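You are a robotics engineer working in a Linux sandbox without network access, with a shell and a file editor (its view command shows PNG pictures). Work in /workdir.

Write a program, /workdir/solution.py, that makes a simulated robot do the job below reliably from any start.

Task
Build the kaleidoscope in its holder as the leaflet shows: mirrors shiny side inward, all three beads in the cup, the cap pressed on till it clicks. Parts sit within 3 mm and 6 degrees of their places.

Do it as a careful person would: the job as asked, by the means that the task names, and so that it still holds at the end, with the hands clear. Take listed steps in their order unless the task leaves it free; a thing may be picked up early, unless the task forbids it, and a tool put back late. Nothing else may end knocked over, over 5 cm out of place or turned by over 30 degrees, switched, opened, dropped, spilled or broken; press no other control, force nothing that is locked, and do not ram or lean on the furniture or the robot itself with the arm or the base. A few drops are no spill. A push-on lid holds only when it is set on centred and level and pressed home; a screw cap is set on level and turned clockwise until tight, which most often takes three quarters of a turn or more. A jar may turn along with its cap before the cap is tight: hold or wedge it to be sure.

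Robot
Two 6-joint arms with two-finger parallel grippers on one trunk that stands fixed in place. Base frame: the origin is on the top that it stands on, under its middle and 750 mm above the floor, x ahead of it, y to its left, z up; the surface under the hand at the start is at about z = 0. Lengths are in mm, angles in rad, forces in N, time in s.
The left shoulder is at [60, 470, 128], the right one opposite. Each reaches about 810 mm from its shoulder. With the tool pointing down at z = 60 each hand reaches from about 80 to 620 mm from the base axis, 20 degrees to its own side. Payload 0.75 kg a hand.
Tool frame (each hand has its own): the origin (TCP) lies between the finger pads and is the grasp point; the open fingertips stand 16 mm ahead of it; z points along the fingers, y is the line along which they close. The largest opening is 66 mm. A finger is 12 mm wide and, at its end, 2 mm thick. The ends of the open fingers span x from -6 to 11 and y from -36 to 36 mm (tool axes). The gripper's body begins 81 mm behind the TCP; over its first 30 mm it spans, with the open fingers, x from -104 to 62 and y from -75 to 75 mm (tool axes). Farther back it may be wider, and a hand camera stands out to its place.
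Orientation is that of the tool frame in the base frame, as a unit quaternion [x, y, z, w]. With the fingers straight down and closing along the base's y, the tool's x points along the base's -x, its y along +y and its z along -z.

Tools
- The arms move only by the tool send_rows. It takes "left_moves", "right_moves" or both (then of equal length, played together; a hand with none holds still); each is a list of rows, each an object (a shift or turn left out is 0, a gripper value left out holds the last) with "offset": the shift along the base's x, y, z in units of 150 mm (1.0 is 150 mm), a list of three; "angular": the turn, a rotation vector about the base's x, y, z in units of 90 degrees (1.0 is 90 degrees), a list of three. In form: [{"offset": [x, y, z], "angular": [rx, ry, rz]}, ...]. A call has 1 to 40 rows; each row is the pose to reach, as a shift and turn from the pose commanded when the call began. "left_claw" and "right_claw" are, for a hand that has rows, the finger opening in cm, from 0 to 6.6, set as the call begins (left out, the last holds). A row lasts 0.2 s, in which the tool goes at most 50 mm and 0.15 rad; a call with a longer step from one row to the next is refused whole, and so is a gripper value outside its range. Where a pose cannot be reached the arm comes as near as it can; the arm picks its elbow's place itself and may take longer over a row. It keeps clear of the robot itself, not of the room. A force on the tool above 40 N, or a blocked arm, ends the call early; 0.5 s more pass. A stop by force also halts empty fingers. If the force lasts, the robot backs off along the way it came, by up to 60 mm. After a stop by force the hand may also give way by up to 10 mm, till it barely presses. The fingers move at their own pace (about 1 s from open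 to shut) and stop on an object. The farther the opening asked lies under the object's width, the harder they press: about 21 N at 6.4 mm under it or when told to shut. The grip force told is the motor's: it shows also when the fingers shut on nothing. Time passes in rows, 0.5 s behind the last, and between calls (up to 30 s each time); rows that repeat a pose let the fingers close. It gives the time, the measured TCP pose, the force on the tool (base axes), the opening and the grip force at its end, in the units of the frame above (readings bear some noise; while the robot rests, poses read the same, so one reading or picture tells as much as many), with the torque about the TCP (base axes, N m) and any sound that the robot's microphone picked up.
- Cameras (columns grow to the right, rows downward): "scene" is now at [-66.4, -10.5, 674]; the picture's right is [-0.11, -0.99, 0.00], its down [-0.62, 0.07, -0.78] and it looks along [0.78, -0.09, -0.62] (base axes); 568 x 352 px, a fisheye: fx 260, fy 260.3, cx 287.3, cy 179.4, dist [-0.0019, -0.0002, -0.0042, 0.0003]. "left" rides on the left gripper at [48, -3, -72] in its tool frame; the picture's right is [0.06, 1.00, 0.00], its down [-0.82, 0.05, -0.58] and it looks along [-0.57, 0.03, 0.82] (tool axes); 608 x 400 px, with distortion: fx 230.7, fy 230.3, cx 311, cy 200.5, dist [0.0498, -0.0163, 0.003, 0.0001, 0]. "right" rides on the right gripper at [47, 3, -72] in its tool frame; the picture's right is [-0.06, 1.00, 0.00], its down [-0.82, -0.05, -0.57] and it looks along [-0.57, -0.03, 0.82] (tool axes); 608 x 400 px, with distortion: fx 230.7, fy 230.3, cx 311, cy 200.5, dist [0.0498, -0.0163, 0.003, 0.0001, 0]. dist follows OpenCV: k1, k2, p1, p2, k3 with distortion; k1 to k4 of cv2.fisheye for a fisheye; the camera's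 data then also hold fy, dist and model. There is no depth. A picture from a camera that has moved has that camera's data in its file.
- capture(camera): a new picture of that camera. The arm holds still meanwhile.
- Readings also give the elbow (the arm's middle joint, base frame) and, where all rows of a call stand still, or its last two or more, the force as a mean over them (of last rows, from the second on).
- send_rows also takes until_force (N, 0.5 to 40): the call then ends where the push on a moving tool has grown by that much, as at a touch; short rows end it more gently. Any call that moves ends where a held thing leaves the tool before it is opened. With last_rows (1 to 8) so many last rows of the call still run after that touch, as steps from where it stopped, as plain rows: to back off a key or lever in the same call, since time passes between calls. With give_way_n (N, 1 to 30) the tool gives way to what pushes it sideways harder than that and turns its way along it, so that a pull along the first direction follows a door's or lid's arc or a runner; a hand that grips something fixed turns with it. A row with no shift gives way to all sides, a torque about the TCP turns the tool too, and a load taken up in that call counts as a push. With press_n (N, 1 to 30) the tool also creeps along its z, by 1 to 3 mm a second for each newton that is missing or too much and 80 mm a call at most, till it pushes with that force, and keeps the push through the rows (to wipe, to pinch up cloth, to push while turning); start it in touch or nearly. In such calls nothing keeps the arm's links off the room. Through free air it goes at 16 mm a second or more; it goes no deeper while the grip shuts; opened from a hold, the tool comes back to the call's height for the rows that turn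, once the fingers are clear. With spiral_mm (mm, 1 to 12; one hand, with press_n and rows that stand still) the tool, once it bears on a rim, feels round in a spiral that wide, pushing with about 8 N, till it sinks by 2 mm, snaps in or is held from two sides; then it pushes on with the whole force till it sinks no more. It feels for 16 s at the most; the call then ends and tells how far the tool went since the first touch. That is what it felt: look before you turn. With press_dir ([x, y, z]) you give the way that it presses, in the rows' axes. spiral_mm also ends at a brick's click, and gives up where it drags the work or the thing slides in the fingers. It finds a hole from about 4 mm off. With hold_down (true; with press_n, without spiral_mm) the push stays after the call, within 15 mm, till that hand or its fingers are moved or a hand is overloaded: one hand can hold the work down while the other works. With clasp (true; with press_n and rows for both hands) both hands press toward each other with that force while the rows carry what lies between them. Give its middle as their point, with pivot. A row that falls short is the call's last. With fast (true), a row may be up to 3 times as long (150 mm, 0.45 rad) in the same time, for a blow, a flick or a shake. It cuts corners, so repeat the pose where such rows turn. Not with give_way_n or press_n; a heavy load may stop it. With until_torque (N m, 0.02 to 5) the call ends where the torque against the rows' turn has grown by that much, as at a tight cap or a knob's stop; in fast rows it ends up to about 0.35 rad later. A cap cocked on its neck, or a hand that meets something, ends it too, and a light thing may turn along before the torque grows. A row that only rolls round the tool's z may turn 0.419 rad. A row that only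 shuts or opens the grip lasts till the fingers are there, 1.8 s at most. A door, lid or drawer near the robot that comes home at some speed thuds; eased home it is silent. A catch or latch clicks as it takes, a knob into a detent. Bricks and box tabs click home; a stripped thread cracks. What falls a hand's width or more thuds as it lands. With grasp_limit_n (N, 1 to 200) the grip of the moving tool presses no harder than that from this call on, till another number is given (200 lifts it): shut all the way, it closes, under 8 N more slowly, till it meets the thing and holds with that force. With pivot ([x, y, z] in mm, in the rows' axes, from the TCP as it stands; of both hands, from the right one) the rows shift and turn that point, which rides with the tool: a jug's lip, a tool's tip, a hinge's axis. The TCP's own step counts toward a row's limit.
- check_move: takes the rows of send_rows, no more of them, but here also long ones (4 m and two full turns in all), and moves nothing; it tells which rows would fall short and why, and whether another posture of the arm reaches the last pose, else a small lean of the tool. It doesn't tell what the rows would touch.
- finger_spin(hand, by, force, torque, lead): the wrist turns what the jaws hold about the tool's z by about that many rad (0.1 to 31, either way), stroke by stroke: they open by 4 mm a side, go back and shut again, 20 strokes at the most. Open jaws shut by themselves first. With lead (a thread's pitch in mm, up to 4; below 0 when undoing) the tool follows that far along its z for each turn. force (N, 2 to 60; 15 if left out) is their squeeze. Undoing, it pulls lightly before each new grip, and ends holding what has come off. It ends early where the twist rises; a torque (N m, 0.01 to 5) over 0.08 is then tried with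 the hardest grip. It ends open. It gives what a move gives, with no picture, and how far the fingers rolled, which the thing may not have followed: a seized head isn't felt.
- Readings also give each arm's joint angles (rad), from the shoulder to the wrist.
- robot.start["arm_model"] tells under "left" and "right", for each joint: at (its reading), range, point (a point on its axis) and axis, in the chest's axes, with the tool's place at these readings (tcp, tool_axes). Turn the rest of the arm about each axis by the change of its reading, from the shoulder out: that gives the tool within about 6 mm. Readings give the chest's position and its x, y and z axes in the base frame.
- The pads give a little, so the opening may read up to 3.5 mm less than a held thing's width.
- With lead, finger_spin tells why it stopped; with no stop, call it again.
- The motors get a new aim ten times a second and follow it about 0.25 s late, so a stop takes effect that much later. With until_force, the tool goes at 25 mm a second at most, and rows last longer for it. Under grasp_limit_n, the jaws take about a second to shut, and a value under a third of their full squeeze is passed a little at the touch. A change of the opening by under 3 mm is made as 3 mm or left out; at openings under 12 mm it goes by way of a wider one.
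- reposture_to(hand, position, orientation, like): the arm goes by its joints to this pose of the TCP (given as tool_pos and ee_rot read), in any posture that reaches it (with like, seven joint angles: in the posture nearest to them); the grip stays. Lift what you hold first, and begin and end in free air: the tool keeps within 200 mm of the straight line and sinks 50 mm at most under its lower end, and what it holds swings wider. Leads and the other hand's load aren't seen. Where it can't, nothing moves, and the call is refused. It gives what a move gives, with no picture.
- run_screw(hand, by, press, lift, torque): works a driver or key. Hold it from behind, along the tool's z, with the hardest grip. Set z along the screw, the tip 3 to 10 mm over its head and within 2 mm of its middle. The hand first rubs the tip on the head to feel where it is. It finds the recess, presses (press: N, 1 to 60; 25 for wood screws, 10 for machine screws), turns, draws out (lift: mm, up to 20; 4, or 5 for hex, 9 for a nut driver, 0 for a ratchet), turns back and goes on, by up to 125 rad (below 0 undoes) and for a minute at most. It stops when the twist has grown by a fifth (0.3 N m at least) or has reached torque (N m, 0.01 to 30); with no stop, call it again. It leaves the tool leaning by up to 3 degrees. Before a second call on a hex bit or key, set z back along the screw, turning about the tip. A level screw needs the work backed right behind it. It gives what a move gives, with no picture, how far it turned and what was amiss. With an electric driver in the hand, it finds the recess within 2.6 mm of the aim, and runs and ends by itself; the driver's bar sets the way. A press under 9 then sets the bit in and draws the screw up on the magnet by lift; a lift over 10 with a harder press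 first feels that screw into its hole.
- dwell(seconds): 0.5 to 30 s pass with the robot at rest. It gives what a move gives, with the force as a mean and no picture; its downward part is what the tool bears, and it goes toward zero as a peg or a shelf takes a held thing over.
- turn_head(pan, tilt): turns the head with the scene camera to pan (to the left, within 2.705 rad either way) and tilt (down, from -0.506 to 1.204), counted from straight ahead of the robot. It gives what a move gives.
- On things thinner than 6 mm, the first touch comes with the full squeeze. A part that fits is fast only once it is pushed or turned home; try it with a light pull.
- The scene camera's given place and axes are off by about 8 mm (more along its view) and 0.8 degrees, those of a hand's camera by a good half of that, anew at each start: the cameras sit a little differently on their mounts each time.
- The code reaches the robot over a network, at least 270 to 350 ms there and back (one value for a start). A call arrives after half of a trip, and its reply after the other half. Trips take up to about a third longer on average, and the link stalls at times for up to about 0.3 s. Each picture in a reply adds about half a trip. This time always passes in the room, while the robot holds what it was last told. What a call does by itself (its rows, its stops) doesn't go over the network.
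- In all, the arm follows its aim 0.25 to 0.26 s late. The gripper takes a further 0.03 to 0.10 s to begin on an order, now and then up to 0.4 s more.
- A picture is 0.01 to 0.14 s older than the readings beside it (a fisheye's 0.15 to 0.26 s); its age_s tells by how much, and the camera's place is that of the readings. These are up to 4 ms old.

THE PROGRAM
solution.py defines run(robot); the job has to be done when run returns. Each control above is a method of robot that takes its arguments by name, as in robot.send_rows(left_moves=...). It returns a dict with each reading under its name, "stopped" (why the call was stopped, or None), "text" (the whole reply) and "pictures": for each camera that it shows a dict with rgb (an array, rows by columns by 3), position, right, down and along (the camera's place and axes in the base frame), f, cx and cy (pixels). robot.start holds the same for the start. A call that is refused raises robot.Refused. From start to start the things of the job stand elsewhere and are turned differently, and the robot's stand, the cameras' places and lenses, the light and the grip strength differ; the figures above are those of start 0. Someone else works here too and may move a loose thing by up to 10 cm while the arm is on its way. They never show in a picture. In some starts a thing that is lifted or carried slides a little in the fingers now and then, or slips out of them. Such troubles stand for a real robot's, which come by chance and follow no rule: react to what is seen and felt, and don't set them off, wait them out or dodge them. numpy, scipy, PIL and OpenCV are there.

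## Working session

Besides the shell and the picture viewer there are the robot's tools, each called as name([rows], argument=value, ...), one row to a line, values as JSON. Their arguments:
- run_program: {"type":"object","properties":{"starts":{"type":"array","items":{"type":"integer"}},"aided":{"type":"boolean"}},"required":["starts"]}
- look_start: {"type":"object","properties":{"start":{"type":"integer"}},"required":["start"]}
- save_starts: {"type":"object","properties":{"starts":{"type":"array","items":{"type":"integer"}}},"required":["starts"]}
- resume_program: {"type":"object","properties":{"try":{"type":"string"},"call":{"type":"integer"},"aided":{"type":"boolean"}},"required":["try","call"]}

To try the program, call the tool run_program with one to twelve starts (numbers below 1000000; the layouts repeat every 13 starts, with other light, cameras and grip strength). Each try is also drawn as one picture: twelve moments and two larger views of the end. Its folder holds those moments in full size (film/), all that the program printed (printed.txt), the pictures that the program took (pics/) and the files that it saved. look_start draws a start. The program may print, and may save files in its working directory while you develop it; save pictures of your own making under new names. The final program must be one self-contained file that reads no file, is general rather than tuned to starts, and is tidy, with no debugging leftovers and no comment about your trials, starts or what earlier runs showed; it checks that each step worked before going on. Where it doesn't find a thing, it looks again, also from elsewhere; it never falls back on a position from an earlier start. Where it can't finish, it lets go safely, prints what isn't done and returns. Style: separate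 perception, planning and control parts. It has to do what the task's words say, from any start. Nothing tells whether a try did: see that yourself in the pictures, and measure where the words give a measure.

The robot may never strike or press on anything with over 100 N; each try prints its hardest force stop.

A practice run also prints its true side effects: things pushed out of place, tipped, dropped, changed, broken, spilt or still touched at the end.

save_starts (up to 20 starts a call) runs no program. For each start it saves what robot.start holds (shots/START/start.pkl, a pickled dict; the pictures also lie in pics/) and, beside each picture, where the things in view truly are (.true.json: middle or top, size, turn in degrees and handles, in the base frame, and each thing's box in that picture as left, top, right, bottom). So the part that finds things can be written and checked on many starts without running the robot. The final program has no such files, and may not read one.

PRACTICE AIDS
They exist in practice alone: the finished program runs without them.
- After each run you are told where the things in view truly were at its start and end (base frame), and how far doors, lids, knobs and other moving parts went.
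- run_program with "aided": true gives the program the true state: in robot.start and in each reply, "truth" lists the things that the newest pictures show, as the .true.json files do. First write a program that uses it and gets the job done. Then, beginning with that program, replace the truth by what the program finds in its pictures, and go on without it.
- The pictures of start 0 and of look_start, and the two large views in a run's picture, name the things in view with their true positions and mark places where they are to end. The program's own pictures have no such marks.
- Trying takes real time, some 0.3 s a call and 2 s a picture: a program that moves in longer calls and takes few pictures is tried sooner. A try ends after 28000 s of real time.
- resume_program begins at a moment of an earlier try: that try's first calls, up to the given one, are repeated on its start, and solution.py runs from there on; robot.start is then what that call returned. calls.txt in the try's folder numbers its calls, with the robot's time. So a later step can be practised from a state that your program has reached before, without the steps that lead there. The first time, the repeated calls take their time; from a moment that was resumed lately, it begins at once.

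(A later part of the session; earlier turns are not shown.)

View /workdir/v/a.png

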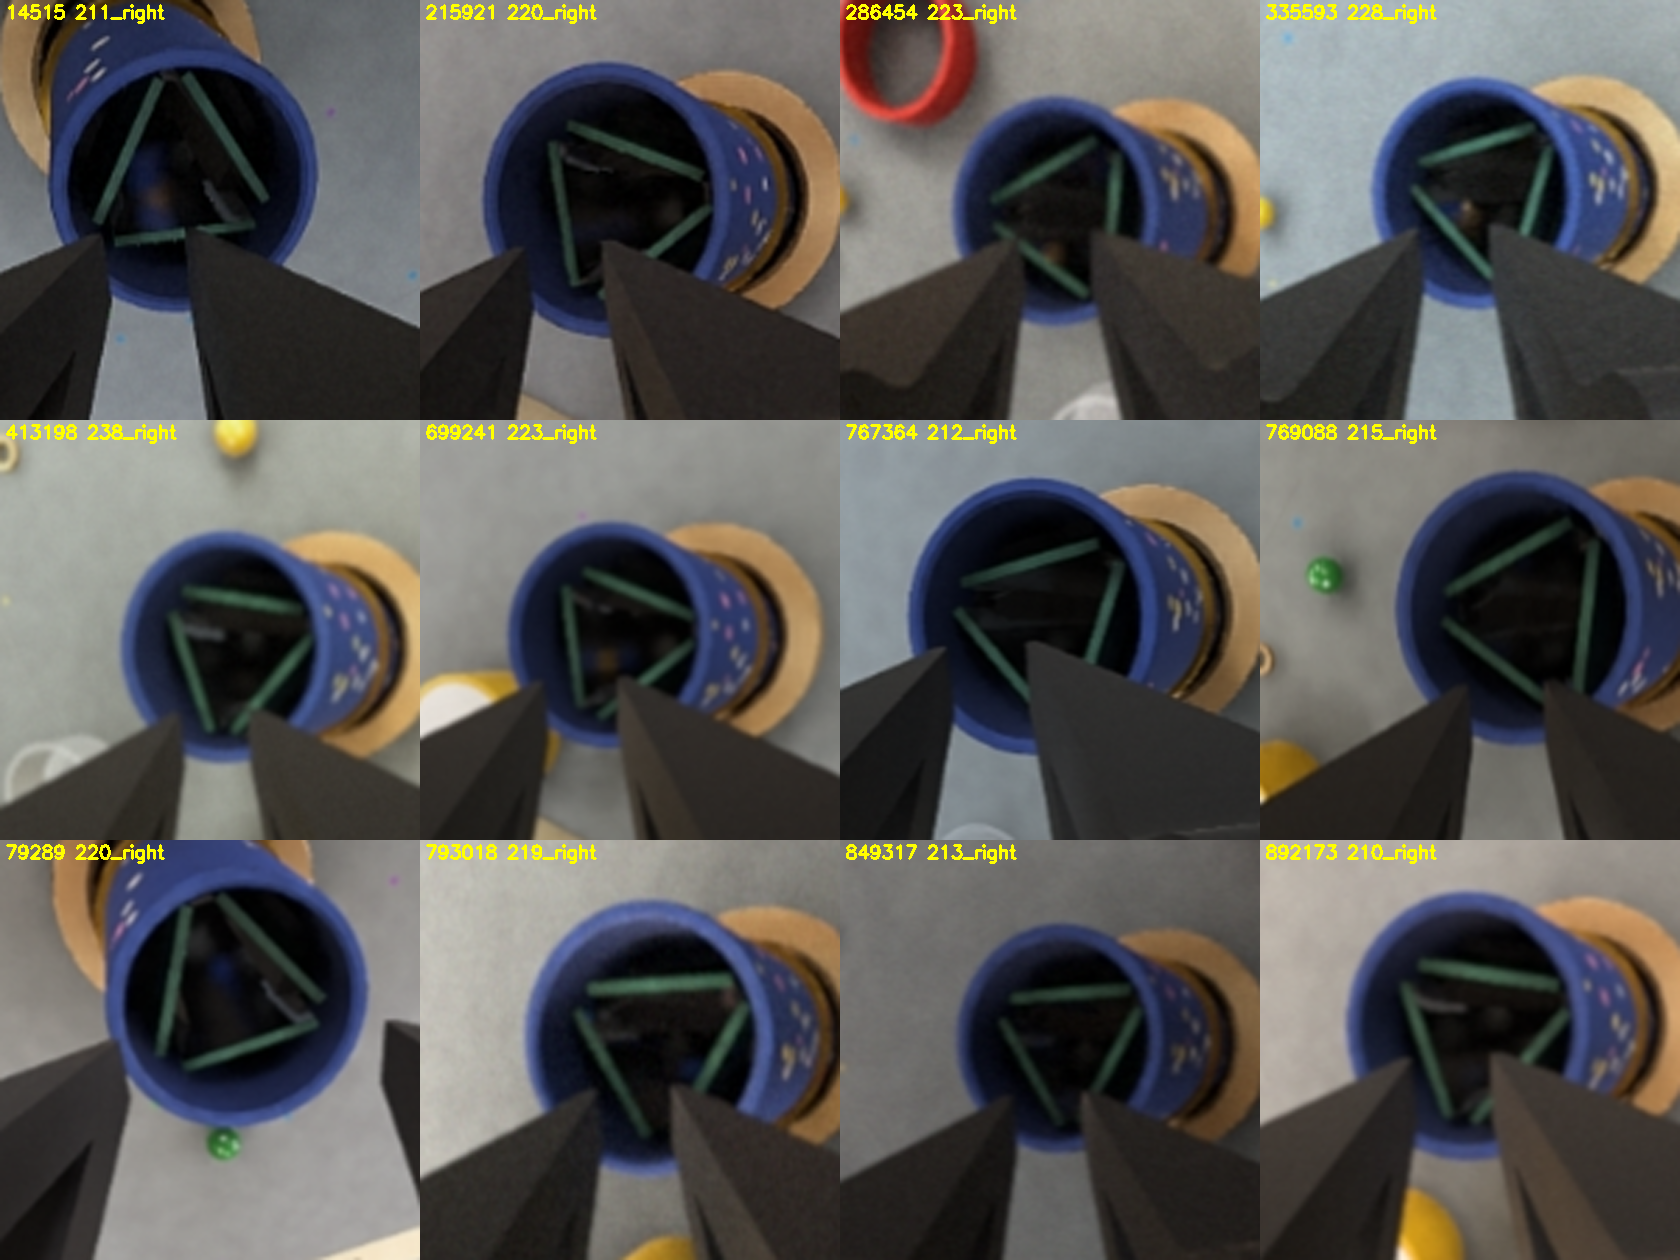

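View /workdir/v/b.png

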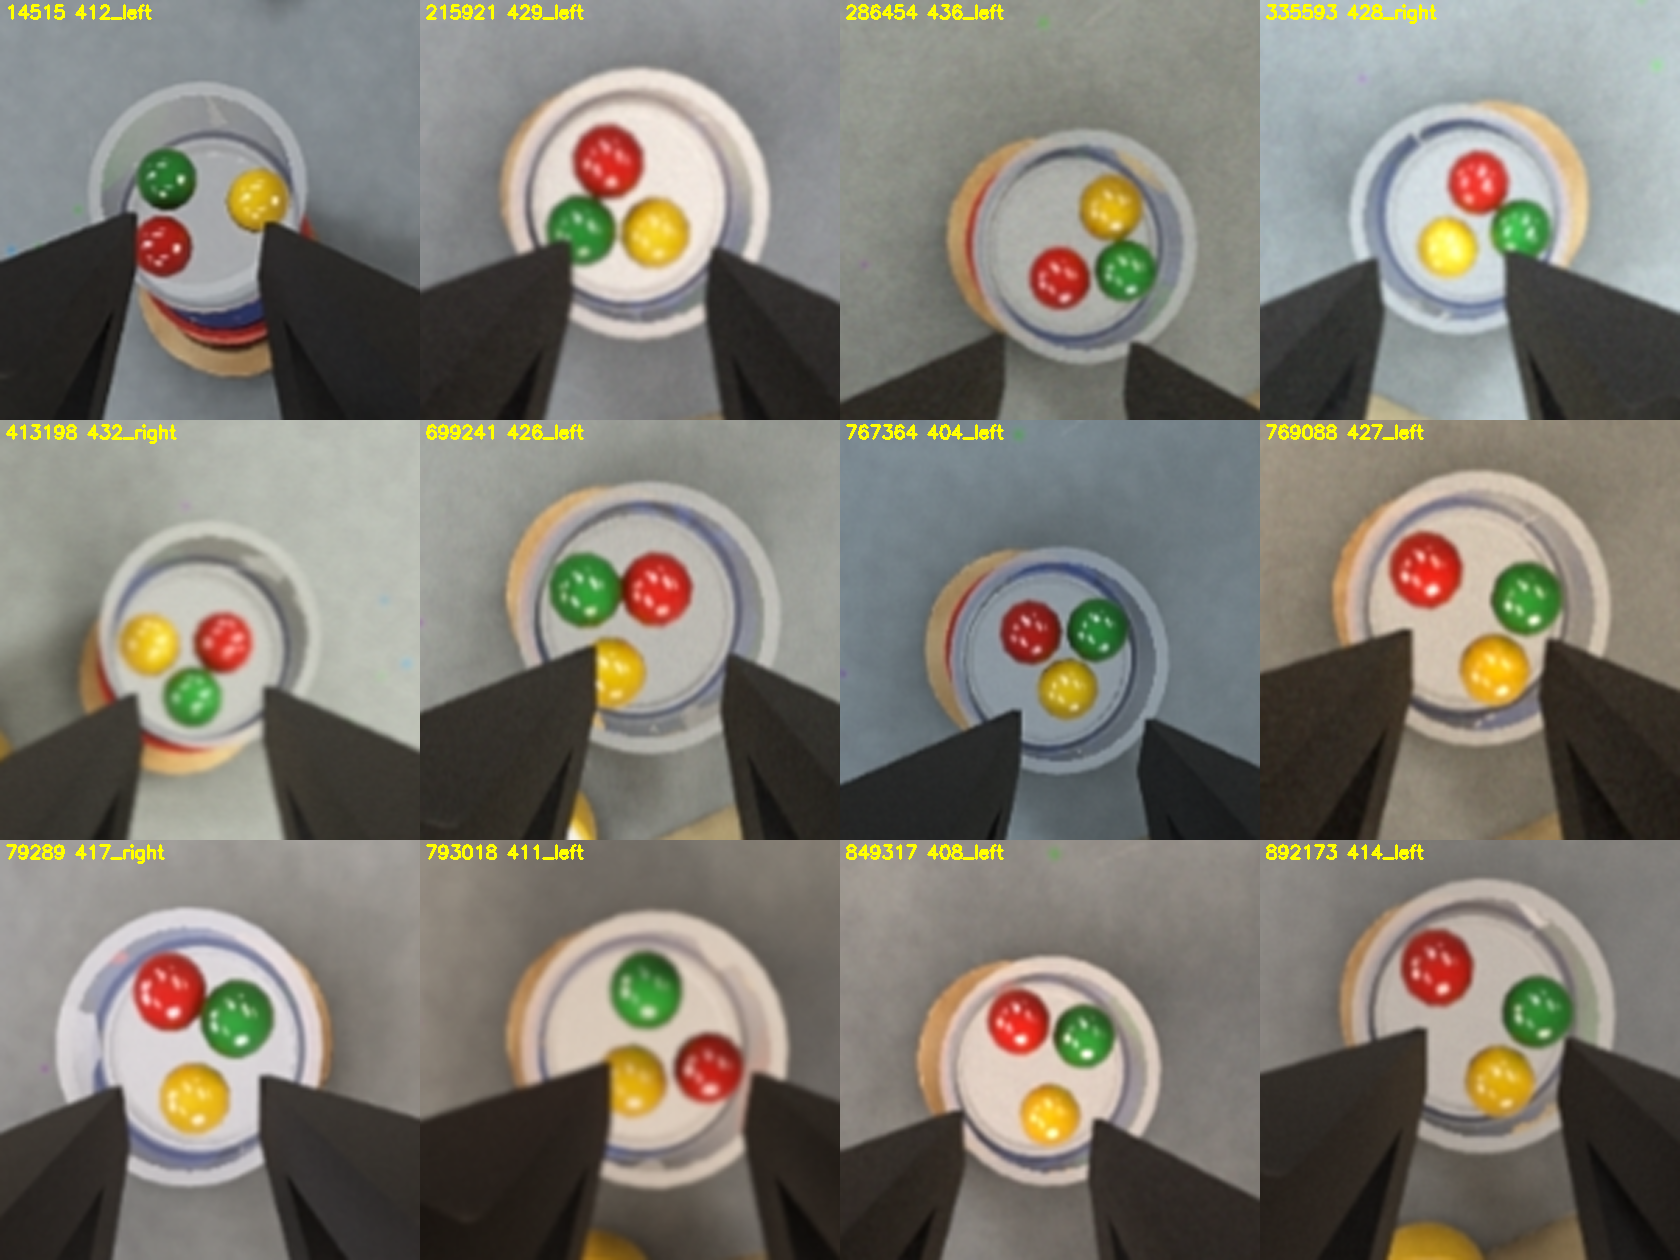

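View /workdir/runs/038_start413198/film.png

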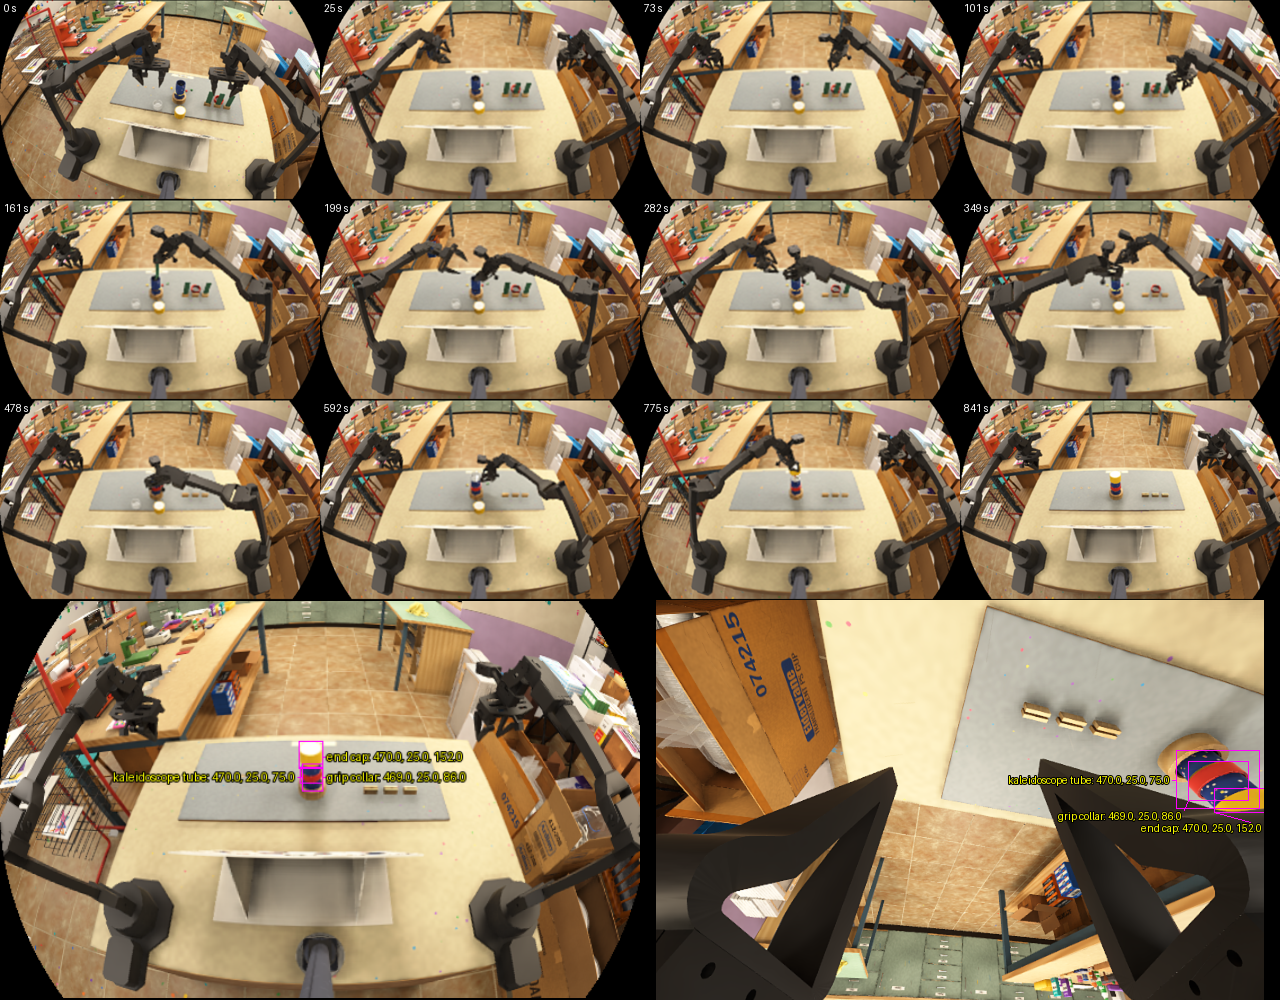

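```bash
cd /workdir && cmp solution.py runs/038_start413198/solution.py && echo same; grep -nE "open\(|pickle|truth|DEBUG|HOOK|#D|import sys|/workdir" solution.py; grep -n "#" solution.py | grep -v "=====" ; tail -12 solution.py
```

```text
same
17:# The kit
36:SEAT = {'collar': 85.5, 'cup': 152.0, 'cap': 152.5}  # heights of the middles on the tube
55:# Geometry and kinematics
280:# Perception: pictures and edges
282:# Colours are logarithms of red, green and blue relative to the grey board. An edge test
283:# rates, from 0 to 1, the pair of colours found inside and outside of a model's edge.
538:# Perception: where the cameras and the arms truly are
708:# Perception: the board, the leaflet and the parts
767:# What sets a part off from its surroundings: a colour feature, its least value and its step.
775:# The share of a part's outline that must fit for it to count as found.
1000:# Planning: free space and routes
1002:# An arm is a set of balls, each with the gap that it needs. A clearance is the smallest
1003:# ratio of true gap to needed gap: 1 is comfortable, 0 is a touch.
1008:# Each row: x (for a section, its half width), y (on a finger, from the pad), z, radius, needed gap.
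1167:# Planning: grasps, placements and viewpoints
1176:# Where the fingers' lowest corner takes a part: so far past its axis and above its underside.
1179:# Height of a part's middle where the hand lets it go.
1445:# Control
1681:# Looking around
1688:    # For the left arm: a place on the board, distance, heading, dip and rolls of the hand.
1864:# The job
            except Trouble as trouble:
                print(f'Trouble: {trouble}.')


def run(robot):
    builder = Builder(robot)
    builder.build()
    builder.finish()
    if builder.undone:
        print(f'Not done: {", ".join(builder.undone)}.')
    else:
        print('The kaleidoscope is built and its cap has clicked.')
```

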